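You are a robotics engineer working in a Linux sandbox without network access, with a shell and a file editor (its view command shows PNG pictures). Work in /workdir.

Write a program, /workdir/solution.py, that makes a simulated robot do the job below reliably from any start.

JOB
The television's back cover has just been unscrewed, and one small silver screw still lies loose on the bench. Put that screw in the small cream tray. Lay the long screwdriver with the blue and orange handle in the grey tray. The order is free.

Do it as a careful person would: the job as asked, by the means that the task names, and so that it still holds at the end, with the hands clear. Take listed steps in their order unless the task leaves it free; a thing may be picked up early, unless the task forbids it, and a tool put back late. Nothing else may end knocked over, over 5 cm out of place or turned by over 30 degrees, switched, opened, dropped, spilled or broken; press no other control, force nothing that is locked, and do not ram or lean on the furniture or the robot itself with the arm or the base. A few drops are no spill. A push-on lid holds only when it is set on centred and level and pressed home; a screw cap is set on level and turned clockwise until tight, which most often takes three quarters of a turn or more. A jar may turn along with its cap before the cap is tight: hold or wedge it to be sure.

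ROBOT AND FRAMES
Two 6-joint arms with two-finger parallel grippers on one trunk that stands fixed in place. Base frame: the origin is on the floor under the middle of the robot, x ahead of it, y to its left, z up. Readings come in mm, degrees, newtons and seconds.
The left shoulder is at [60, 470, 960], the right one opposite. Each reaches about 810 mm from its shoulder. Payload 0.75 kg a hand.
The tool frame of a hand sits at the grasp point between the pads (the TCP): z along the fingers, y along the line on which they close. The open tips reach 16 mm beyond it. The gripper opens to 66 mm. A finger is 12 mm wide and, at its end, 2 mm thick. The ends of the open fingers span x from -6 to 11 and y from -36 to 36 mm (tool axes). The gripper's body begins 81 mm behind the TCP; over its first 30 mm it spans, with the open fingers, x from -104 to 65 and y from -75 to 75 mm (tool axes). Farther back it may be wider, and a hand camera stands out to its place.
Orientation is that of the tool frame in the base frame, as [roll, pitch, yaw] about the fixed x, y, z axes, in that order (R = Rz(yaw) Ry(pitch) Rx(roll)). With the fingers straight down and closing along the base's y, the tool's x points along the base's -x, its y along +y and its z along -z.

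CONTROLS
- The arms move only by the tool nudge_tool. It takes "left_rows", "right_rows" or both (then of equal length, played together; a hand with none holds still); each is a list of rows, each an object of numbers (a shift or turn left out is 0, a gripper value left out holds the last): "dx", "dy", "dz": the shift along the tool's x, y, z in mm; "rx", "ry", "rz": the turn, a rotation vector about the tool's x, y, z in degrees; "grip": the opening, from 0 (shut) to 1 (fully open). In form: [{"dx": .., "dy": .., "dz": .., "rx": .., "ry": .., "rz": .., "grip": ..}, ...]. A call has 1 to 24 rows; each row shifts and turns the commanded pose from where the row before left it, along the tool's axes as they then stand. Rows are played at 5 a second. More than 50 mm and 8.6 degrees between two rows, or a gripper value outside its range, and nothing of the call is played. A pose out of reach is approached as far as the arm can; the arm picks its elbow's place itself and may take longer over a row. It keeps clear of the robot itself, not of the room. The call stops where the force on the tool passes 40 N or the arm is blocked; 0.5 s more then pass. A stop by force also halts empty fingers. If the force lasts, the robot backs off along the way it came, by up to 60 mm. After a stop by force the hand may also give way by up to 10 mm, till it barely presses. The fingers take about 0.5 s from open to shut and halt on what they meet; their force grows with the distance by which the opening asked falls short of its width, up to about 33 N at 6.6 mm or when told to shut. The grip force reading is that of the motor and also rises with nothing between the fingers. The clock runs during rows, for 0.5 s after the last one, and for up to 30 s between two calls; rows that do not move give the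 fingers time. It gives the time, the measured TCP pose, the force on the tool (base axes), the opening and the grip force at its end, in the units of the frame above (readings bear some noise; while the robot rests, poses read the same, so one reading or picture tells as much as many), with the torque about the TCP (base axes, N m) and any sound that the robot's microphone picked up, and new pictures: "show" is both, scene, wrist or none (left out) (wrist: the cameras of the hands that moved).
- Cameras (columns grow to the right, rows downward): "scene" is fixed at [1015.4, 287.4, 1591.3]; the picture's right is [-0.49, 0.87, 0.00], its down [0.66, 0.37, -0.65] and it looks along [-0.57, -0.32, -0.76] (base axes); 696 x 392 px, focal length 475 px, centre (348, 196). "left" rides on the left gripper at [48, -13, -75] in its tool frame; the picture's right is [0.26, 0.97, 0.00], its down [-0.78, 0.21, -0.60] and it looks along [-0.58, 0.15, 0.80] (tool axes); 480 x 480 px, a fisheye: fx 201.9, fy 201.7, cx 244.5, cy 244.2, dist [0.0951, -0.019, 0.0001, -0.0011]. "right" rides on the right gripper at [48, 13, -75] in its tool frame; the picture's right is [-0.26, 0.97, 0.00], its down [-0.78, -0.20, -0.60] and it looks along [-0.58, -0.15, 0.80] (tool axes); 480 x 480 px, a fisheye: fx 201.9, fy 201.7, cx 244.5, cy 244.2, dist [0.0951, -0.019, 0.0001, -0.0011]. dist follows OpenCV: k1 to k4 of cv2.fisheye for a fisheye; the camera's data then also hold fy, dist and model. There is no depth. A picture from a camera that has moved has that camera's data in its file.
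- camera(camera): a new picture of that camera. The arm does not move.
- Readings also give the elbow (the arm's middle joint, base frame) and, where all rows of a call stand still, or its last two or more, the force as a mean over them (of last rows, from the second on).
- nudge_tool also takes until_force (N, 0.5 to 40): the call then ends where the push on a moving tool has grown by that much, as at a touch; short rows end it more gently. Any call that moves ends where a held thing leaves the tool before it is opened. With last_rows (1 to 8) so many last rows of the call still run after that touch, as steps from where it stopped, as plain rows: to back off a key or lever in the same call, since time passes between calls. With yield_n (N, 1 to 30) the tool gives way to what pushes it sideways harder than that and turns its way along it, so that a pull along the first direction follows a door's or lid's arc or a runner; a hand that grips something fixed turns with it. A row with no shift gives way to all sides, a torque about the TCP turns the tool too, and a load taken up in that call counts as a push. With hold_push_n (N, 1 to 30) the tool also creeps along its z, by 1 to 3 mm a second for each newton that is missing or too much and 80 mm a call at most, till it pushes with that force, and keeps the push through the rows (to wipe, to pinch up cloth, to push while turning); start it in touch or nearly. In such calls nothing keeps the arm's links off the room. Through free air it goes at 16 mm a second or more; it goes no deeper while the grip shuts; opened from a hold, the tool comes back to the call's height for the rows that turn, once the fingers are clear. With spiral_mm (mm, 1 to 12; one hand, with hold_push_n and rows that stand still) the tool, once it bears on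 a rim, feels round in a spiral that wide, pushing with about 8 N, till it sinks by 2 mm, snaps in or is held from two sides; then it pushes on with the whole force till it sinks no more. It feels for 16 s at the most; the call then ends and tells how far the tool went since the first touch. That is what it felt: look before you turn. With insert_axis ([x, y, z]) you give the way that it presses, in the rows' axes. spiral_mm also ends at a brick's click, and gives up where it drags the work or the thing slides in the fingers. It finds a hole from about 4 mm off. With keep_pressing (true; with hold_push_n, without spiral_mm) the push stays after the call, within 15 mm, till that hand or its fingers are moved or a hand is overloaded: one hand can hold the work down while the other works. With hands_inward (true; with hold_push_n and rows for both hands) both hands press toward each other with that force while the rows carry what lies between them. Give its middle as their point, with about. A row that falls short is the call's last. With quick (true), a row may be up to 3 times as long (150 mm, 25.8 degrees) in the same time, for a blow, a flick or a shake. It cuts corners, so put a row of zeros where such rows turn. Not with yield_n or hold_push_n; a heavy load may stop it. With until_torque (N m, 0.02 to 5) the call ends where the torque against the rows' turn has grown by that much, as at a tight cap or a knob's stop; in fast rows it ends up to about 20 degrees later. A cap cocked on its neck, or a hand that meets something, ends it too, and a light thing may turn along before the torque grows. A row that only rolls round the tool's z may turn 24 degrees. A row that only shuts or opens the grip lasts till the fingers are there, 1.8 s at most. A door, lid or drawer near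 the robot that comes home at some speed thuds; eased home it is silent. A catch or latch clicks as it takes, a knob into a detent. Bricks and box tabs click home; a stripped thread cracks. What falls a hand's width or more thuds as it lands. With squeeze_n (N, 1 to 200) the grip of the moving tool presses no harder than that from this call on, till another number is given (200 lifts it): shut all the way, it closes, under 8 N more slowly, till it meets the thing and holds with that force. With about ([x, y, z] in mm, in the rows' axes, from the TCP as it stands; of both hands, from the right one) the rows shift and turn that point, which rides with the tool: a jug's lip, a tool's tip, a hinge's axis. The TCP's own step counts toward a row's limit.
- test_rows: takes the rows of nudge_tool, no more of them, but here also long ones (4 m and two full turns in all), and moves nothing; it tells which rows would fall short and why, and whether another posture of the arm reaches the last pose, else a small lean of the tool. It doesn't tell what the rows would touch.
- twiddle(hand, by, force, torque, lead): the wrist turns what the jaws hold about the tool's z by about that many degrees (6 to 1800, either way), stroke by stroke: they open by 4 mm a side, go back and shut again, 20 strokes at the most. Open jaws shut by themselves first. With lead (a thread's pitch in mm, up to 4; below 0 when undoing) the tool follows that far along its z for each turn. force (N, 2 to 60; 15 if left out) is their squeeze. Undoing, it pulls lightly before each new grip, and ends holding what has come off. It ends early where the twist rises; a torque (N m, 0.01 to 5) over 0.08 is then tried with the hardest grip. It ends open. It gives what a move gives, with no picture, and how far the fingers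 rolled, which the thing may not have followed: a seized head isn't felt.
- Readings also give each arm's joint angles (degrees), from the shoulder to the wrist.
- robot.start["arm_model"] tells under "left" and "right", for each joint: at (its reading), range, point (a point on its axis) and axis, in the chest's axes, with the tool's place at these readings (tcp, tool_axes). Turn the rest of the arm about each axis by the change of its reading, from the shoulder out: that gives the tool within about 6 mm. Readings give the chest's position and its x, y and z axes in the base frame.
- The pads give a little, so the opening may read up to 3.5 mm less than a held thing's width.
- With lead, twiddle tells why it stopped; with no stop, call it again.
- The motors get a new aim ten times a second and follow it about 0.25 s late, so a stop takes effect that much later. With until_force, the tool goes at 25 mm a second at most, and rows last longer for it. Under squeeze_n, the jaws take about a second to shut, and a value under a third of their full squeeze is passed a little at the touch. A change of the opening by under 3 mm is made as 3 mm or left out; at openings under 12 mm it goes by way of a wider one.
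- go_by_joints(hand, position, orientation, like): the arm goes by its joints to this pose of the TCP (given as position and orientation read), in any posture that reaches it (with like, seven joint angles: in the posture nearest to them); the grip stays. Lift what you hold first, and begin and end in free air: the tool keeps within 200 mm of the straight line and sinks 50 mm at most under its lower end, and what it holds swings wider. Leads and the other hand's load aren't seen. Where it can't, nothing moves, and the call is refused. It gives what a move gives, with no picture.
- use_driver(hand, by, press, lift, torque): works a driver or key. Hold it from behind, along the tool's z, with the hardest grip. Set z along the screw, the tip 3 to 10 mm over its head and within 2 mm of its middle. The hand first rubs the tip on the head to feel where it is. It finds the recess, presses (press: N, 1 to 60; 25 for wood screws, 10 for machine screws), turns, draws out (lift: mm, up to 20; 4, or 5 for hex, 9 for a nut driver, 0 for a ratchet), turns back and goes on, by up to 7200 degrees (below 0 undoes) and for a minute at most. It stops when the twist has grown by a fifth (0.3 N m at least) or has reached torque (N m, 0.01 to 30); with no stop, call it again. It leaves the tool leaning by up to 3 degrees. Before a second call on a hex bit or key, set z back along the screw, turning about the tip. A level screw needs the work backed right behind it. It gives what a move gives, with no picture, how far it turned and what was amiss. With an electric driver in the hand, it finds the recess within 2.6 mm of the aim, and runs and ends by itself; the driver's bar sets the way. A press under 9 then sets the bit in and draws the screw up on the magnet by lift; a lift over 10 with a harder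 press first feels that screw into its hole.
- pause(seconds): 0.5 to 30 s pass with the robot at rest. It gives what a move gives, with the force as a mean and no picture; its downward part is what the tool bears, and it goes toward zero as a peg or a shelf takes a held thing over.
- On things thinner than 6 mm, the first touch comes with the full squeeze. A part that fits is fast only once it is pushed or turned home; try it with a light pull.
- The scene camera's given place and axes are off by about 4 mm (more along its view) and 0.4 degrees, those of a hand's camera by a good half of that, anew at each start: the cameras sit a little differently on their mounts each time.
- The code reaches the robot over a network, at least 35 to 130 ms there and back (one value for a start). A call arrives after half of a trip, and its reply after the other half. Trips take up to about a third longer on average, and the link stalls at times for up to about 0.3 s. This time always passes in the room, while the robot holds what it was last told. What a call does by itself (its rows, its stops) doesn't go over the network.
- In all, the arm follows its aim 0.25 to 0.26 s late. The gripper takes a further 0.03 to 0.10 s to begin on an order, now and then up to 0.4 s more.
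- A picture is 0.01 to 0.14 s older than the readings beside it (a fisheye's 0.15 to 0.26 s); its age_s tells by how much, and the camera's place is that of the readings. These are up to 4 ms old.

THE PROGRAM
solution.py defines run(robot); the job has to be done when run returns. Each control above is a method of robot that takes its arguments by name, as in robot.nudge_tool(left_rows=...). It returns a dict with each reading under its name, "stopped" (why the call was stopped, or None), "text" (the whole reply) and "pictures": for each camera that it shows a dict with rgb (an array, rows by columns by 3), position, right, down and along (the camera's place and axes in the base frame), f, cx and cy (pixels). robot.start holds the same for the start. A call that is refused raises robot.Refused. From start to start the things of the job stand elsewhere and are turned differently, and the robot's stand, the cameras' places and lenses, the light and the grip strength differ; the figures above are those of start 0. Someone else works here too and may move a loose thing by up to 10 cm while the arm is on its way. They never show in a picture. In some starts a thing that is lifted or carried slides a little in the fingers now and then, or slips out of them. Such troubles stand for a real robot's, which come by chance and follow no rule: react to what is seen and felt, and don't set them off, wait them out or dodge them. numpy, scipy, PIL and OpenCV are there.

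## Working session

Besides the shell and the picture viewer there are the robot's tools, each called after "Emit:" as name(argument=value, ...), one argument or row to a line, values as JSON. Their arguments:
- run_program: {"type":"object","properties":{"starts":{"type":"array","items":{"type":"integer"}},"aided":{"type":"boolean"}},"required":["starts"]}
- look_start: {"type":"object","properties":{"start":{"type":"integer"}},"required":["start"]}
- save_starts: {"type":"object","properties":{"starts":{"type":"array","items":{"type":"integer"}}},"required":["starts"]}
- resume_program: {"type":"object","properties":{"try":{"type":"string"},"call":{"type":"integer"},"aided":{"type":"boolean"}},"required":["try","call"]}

Start 0 reads:
t: 0.0
left_position: [376.5, 182.5, 1002.7]
left_orientation: [179.4, -0.5, 179.9]
left_force: [1.0, 0.2, 0.0]
left_torque: [-0.03, 0.0, 0.04]
left_gripper_width: 65.9
left_gripper_force: 0.0
left_joint angles: [42.2, 14.4, 0.0, 82.0, -0.1, 84.5, 42.1]
left_elbow: [158.1, 381.0, 1236.1]
right_position: [319.1, -152.1, 1051.8]
right_orientation: [-179.5, -0.6, -179.9]
right_force: [-0.2, -0.5, 0.1]
right_torque: [-0.02, -0.01, 0.0]
right_gripper_width: 65.9
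right_gripper_force: 0.2
right_joint angles: [50.7, 10.4, 0.0, 78.2, 0.1, 92.2, 50.5]
right_elbow: [130.9, -383.1, 1244.0]
chest position: [0.2, 0.2, 959.9]
chest axes: [[1.0, -0.0002, 0.0], [0.0002, 1.0, 0.0], [0.0, 0.0, 1.0]]
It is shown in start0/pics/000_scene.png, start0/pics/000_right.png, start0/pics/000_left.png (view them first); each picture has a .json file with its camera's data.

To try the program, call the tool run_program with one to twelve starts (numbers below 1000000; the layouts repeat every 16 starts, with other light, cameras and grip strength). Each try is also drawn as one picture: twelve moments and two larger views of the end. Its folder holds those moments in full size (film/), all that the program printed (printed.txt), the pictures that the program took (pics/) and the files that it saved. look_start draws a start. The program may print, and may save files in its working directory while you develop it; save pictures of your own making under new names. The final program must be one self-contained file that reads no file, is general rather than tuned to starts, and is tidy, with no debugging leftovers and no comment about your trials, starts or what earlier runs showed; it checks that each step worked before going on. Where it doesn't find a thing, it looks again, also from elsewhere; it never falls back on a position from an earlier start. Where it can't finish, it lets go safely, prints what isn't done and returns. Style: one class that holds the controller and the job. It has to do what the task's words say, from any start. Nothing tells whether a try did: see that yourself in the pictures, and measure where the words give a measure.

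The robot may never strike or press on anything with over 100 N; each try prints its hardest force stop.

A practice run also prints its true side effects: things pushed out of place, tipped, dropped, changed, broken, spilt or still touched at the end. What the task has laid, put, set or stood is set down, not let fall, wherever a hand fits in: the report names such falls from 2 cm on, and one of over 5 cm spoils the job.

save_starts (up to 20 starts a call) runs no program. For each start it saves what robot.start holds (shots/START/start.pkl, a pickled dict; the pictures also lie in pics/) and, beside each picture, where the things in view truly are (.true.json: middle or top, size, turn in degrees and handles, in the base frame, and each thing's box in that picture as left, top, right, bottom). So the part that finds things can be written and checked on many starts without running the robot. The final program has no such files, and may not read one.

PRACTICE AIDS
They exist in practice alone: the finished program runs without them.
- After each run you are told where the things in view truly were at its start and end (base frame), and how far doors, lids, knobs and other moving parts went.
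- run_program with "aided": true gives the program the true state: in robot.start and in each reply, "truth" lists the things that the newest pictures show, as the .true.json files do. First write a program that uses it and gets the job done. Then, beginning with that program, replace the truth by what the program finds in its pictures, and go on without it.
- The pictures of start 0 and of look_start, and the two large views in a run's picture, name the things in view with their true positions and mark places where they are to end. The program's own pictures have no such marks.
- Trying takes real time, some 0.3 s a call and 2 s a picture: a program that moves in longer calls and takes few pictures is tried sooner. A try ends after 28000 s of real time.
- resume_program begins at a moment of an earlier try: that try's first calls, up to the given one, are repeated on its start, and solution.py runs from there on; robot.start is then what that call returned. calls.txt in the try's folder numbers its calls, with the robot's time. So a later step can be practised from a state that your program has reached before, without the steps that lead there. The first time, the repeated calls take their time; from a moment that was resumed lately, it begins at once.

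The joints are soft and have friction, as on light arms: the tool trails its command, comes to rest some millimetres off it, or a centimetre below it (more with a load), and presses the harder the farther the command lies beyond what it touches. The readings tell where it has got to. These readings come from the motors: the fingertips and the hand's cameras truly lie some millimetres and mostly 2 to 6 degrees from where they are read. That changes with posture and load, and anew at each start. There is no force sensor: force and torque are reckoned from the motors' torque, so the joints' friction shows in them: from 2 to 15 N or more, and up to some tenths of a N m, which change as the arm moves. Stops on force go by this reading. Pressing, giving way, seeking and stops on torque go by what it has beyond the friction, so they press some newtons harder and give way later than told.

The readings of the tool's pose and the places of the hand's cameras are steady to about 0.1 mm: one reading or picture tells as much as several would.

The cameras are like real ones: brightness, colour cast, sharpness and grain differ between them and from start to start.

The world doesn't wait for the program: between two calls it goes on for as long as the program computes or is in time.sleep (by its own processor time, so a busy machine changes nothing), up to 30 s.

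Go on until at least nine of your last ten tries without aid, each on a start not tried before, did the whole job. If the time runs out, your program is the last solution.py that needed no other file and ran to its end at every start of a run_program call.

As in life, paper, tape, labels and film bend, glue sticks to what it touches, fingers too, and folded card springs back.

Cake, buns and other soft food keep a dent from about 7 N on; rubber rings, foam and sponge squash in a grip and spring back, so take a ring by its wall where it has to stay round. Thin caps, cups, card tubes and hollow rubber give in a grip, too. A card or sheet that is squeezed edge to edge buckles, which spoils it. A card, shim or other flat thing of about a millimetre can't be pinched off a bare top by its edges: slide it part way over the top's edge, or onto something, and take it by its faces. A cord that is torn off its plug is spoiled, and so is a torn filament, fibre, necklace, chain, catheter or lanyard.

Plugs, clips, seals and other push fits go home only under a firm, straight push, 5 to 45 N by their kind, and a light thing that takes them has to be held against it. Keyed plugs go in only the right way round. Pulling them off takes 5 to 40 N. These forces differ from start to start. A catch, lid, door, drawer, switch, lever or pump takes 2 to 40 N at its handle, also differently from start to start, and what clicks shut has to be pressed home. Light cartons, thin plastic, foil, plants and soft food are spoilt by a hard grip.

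```bash
cd /workdir; ls -laR . | head -50; cat start0/pics/*.json; nproc; free -g; python3 -c "import cv2, scipy, numpy; print(cv2.__version__, scipy.__version__, numpy.__version__)"; pip list 2>/dev/null
```

```text
.:
total 16
drwxr-xr-x  4 agent agent 4096 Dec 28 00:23 .
drwxr-xr-x 22 root  root  4096 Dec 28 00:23 ..
drwxr-xr-x  2 agent agent 4096 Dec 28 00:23 pics
drwxr-xr-x  3 agent agent 4096 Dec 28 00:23 start0

./pics:
total 8
drwxr-xr-x 2 agent agent 4096 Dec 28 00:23 .
drwxr-xr-x 4 agent agent 4096 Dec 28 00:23 ..

./start0:
total 12
drwxr-xr-x 3 agent agent 4096 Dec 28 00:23 .
drwxr-xr-x 4 agent agent 4096 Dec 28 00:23 ..
drwxr-xr-x 2 agent agent 4096 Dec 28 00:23 pics

./start0/pics:
total 1084
drwxr-xr-x 2 agent agent   4096 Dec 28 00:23 .
drwxr-xr-x 3 agent agent   4096 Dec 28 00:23 ..
-rw-r--r-- 1 agent agent    270 Jan  1  1970 000_left.json
-rw-r--r-- 1 agent agent 353943 Jan  1  1970 000_left.png
-rw-r--r-- 1 agent agent    274 Jan  1  1970 000_right.json
-rw-r--r-- 1 agent agent 341975 Jan  1  1970 000_right.png
-rw-r--r-- 1 agent agent    197 Jan  1  1970 000_scene.json
-rw-r--r-- 1 agent agent 386372 Jan  1  1970 000_scene.png
{"position": [328.8, 169.0, 1077.6], "right": [-0.2551, 0.9668, 0.013], "down": [0.7814, 0.1982, 0.5917], "along": [0.5694, 0.1611, -0.806], "f": 201.9, "cx": 244.5, "cy": 244.2, "fy": 201.7, "dist": [0.0951, -0.019, 0.0001, -0.0011], "model": "fisheye", "age_s": 0.242}{"position": [272.2, -139.3, 1127.5], "right": [0.2528, 0.9675, -0.0106], "down": [0.7823, -0.198, 0.5906], "along": [0.5692, -0.1577, -0.8069], "f": 201.9, "cx": 244.5, "cy": 244.2, "fy": 201.7, "dist": [0.0951, -0.019, 0.0001, -0.0011], "model": "fisheye", "age_s": 0.168}{"position": [1015.4, 287.4, 1591.3], "right": [-0.4916, 0.8708, 0.0], "down": [0.6585, 0.3718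, -0.6544], "along": [-0.5698, -0.3217, -0.7562], "f": 475.1, "cx": 348.0, "cy": 196.0, "age_s": 0.036}2
               total        used        free      shared  buff/cache   available
Mem:               3           0           3           0           0           3
Swap:              0           0           0
4.12.0 1.16.1 2.3.5
```

View /workdir/start0/pics/000_scene.png

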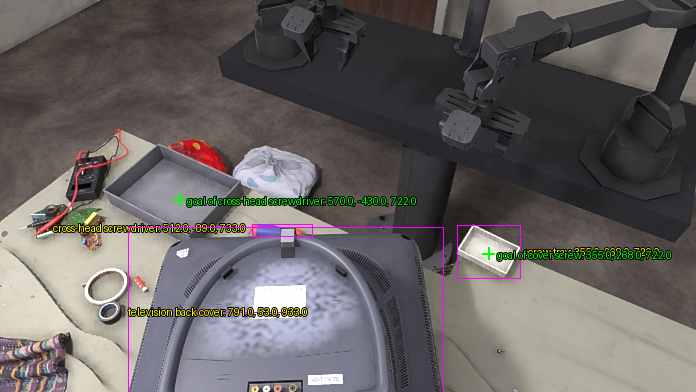

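View /workdir/start0/pics/000_right.png

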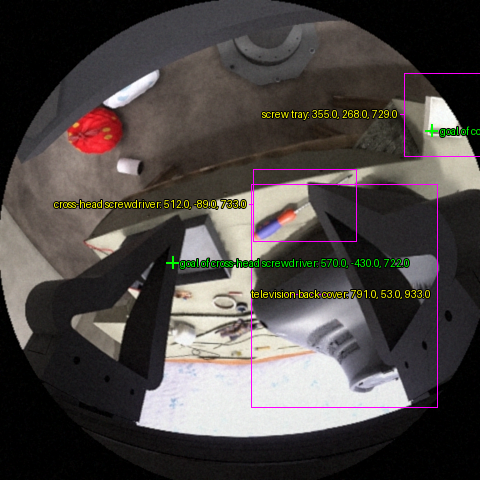

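View /workdir/start0/pics/000_left.png

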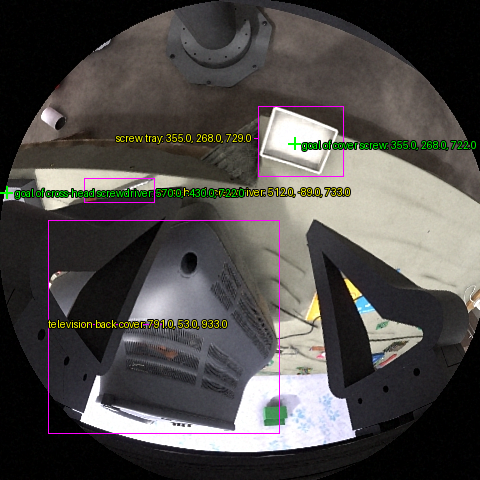

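Emit:
save_starts(
  starts=[0,1,2,3,4,5,6,7,8,9,10,11,12,13,14,15],
)

```text
shots/0: start.pkl, pics/000_scene.true.json, pics/000_right.true.json, pics/000_left.true.json
shots/1: start.pkl, pics/000_scene.true.json, pics/000_right.true.json, pics/000_left.true.json
shots/2: start.pkl, pics/000_scene.true.json, pics/000_right.true.json, pics/000_left.true.json
shots/3: start.pkl, pics/000_scene.true.json, pics/000_right.true.json, pics/000_left.true.json
shots/4: start.pkl, pics/000_scene.true.json, pics/000_right.true.json, pics/000_left.true.json
shots/5: start.pkl, pics/000_scene.true.json, pics/000_right.true.json, pics/000_left.true.json
shots/6: start.pkl, pics/000_scene.true.json, pics/000_right.true.json, pics/000_left.true.json
shots/7: start.pkl, pics/000_scene.true.json, pics/000_right.true.json, pics/000_left.true.json
shots/8: start.pkl, pics/000_scene.true.json, pics/000_right.true.json, pics/000_left.true.json
shots/9: start.pkl, pics/000_scene.true.json, pics/000_right.true.json, pics/000_left.true.json
shots/10: start.pkl, pics/000_scene.true.json, pics/000_right.true.json, pics/000_left.true.json
shots/11: start.pkl, pics/000_scene.true.json, pics/000_right.true.json, pics/000_left.true.json
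shots/12: start.pkl, pics/000_scene.true.json, pics/000_right.true.json, pics/000_left.true.json
shots/13: start.pkl, pics/000_scene.true.json, pics/000_right.true.json, pics/000_left.true.json
shots/14: start.pkl, pics/000_scene.true.json, pics/000_right.true.json, pics/000_left.true.json
shots/15: start.pkl, pics/000_scene.true.json, pics/000_right.true.json, pics/000_left.true.json
```

```bash
cd /workdir; ls -R shots/0; cat shots/0/pics/*.true.json; python3 -c "
import pickle
d=pickle.load(open('shots/0/start.pkl','rb'))
for k,v in d.items():
    if k=='pictures':
        for c,p in v.items(): print(c,{a:(b if a!='rgb' else b.shape) for a,b in p.items()})
    else: print(k,repr(v))
"
```

```text
shots/0:
pics
start.pkl

shots/0/pics:
000_left.json
000_left.png
000_left.true.json
000_right.json
000_right.png
000_right.true.json
000_scene.json
000_scene.png
000_scene.true.json
{"time_s": 0.0, "things": [{"name": "screw tray", "top": [355.0, 268.0, 722.0], "size": [100.0, 70.0], "yaw": 85.0}, {"name": "cross-head screwdriver", "centre": [512.0, -89.0, 733.0], "size": [261.0, 29.0, 29.0], "yaw": 114.0, "tilt": 1, "foot_top_z": [715.0, 750.0], "box": [84, 178, 154, 202]}, {"name": "scrap tray", "top": [570.0, -430.0, 722.0], "size": [250.0, 170.0], "yaw": -90.0}, {"name": "screw tray", "centre": [355.0, 268.0, 729.0], "size": [110.0, 80.0, 18.0], "yaw": 85.0, "tilt": 0, "foot_top_z": [720.0, 738.0], "box": [258, 106, 343, 176]}, {"name": "television back cover", "centre": [791.0, 53.0, 933.0], "size": [486.0, 460.0, 225.0], "yaw": -59.0, "tilt": 0, "foot_top_z": [820.0, 1045.0], "box": [48, 220, 279, 433]}]}{"time_s": 0.0, "things": [{"name": "screw tray", "top": [355.0, 268.0, 722.0], "size": [100.0, 70.0], "yaw": 85.0}, {"name": "cross-head screwdriver", "centre": [512.0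, -89.0, 733.0], "size": [261.0, 29.0, 29.0], "yaw": 114.0, "tilt": 1, "foot_top_z": [715.0, 750.0], "box": [253, 169, 356, 241]}, {"name": "scrap tray", "top": [570.0, -430.0, 722.0], "size": [250.0, 170.0], "yaw": -90.0}, {"name": "screw tray", "centre": [355.0, 268.0, 729.0], "size": [110.0, 80.0, 18.0], "yaw": 85.0, "tilt": 0, "foot_top_z": [720.0, 738.0], "box": [404, 73, 481, 156]}, {"name": "television back cover", "centre": [791.0, 53.0, 933.0], "size": [486.0, 460.0, 225.0], "yaw": -59.0, "tilt": 0, "foot_top_z": [820.0, 1045.0], "box": [251, 184, 437, 407]}]}{"time_s": 0.0, "things": [{"name": "screw tray", "top": [355.0, 268.0, 722.0], "size": [100.0, 70.0], "yaw": 85.0}, {"name": "cross-head screwdriver", "centre": [512.0, -89.0, 733.0], "size": [261.0, 29.0, 29.0], "yaw": 114.0, "tilt": 1, "foot_top_z": [715.0, 750.0], "box": [252, 224, 312, 236]}, {"name": "scrap tray", "top": [570.0, -430.0, 722.0], "size": [250.0, 170.0], "yaw": -90.0}, {"name": "screw tray", "centre": [355.0, 268.0, 729.0], "size": [110.0, 80.0, 18.0], "yaw": 85.0, "tilt": 0, "foot_top_z": [720.0, 738.0], "box": [457, 225, 520, 278]}, {"name": "television back cover", "centre": [791.0, 53.0, 933.0], "size": [486.0, 460.0, 225.0], "yaw": -59.0, "tilt": 0, "foot_top_z": [820.0, 1045.0], "box": [128, 227, 443, 392]}]}stopped None
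text 't: 0.0\nleft_position: [376.5, 182.5, 1002.7]\nleft_orientation: [179.4, -0.5, 179.9]\nleft_force: [1.0, 0.2, 0.0]\nleft_torque: [-0.03, 0.0, 0.04]\nleft_gripper_width: 65.9\nleft_gripper_force: 0.0\nleft_joint angles: [42.2, 14.4, 0.0, 82.0, -0.1, 84.5, 42.1]\nleft_elbow: [158.1, 381.0, 1236.1]\nright_position: [319.1, -152.1, 1051.8]\nright_orientation: [-179.5, -0.6, -179.9]\nright_force: [-0.2, -0.5, 0.1]\nright_torque: [-0.02, -0.01, 0.0]\nright_gripper_width: 65.9\nright_gripper_force: 0.2\nright_joint angles: [50.7, 10.4, 0.0, 78.2, 0.1, 92.2, 50.5]\nright_elbow: [130.9, -383.1, 1244.0]\nchest position: [0.2, 0.2, 959.9]\nchest axes: [[1.0, -0.0002, 0.0], [0.0002, 1.0, 0.0], [0.0, 0.0, 1.0]]'
t 0.0
left_position [376.5, 182.5, 1002.7]
left_orientation [179.4, -0.5, 179.9]
left_force [1.0, 0.2, 0.0]
left_torque [-0.03, 0.0, 0.04]
left_gripper_width 65.9
left_gripper_force 0.0
left_joint angles [42.2, 14.4, 0.0, 82.0, -0.1, 84.5, 42.1]
left_elbow [158.1, 381.0, 1236.1]
right_position [319.1, -152.1, 1051.8]
right_orientation [-179.5, -0.6, -179.9]
right_force [-0.2, -0.5, 0.1]
right_torque [-0.02, -0.01, 0.0]
right_gripper_width 65.9
right_gripper_force 0.2
right_joint angles [50.7, 10.4, 0.0, 78.2, 0.1, 92.2, 50.5]
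right_elbow [130.9, -383.1, 1244.0]
chest position [0.2, 0.2, 959.9]
chest axes [[1.0, -0.0002, 0.0], [0.0002, 1.0, 0.0], [0.0, 0.0, 1.0]]
scene {'position': array([1015.4,  287.4, 1591.3]), 'right': array([-0.4916,  0.8708,  0.    ]), 'down': array([ 0.6585,  0.3718, -0.6544]), 'along': array([-0.5698, -0.3217, -0.7562]), 'f': 475.1, 'cx': 348.0, 'cy': 196.0, 'age_s': 0.036, 'rgb': (392, 696, 3)}
right {'position': array([ 272.2, -139.3, 1127.5]), 'right': array([ 0.2528,  0.9675, -0.0106]), 'down': array([ 0.7823, -0.198 ,  0.5906]), 'along': array([ 0.5692, -0.1577, -0.8069]), 'f': 201.9, 'cx': 244.5, 'cy': 244.2, 'fy': 201.7, 'dist': array([ 0.0951, -0.019 ,  0.0001, -0.0011]), 'model': 'fisheye', 'age_s': 0.168, 'rgb': (480, 480, 3)}
left {'position': array([ 328.8,  169. , 1077.6]), 'right': array([-0.2551,  0.9668,  0.013 ]), 'down': array([0.7814, 0.1982, 0.5917]), 'along': array([ 0.5694,  0.1611, -0.806 ]), 'f': 201.9, 'cx': 244.5, 'cy': 244.2, 'fy': 201.7, 'dist': array([ 0.0951, -0.019 ,  0.0001, -0.0011]), 'model': 'fisheye', 'age_s': 0.242, 'rgb': (480, 480, 3)}
arm_model {'left': {'at': [42.25, 14.39, 0.0, 81.98, -0.05, 84.45, 42.11], 'range': [[-175.0, 175.0], [-104.0, 70.0], [0.0, 0.0], [2.0, 178.0], [-175.0, 175.0], [-105.0, 126.0], [-175.0, 175.0]], 'point': [[60.0, 470.0, -48.0], [60.0, 470.0, 0.0], [60.0, 470.0, 0.0], [157.9, 381.1, 275.8], [305.0, 247.5, 253.6], [378.6, 180.6, 242.5], [377.5, 181.7, 137.8]], 'axis': [[0.0, 0.0, -1.0], [0.6723, 0.7402, 0.0], [0.0, 0.0, 0.0], [0.6723, 0.7402, 0.0], [-0.7357, 0.6682, 0.1109], [0.6724, 0.7402, 0.0009], [0.01, -0.0102, 0.9999]], 'slides': [False, False, False, False, False, False, False], 'tcp': [376.7, 182.7, 42.8], 'tool_axes': [[-1.0, 0.0016, 0.0092], [0.0017, 0.9999, 0.0102], [-0.0092, 0.0102, -0.9999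]]}, 'right': {'at': [50.72, 10.42, 0.0, 78.17, 0.13, 92.21, 50.55], 'range': [[-175.0, 175.0], [-104.0, 70.0], [0.0, 0.0], [2.0, 178.0], [-175.0, 175.0], [-105.0, 126.0], [-175.0, 175.0]], 'point': [[60.0, -470.0, -48.1], [60.0, -470.0, 0.0], [60.0, -470.0, 0.0], [131.4, -382.7, 284.3], [258.0, -227.9, 289.2], [321.3, -150.5, 291.7], [320.2, -151.5, 187.0]], 'axis': [[0.0, 0.0, 1.0], [-0.7741, 0.6331, 0.0], [0.0, 0.0, 0.0], [-0.7741, 0.6331, 0.0], [0.6329, 0.7738, 0.0247], [-0.7741, 0.633, 0.0023], [-0.0105, -0.0093, -0.9999]], 'slides': [False, False, False, False, False, False, False], 'tcp': [319.3, -152.4, 92.0], 'tool_axes': [[-1.0, -0.0023, 0.0098], [-0.0024, 1.0, -0.0092], [-0.0098, -0.0093, -0.9999]]}}
```

```bash
cd /workdir; python3 -c "
import json,pickle
for s in range(16):
    d=pickle.load(open(f'shots/{s}/start.pkl','rb'))
    print('---',s,d['left_position'],d['right_position'],d['chest position'],d['chest axes'][0], d['scene']['position'], d['scene']['f'], d['left']['f'],d['left']['cx'])
    seen={}
    for c in ['scene','left','right']:
        for t in json.load(open(f'shots/{s}/pics/000_{c}.true.json'))['things']:
            k=(t['name'],'top' in t)
            t.pop('box',None)
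            seen.setdefault(k,[t,[]])[1].append(c[0])
    for k,v in sorted(seen.items()): print('  ',v[0],v[1])
"
python3 -c "
import cv2,numpy as np
for g in range(2):
    ims=[cv2.imread(f'shots/{s}/pics/000_scene.png') for s in range(g*8,g*8+8)]
    for i,m in enumerate(ims): cv2.putText(m,str(g*8+i),(5,25),0,0.9,(0,255,255),2)
    cv2.imwrite(f'pics/sc{g}.png',np.vstack([np.hstack(ims[i:i+2]) for i in range(0,8,2)]))
"
```

```text
Traceback (most recent call last):
  File "<string>", line 5, in <module>
    print('---',s,d['left_position'],d['right_position'],d['chest position'],d['chest axes'][0], d['scene']['position'], d['scene']['f'], d['left']['f'],d['left']['cx'])
                                                                                                 ~^^^^^^^^^
KeyError: 'scene'
```

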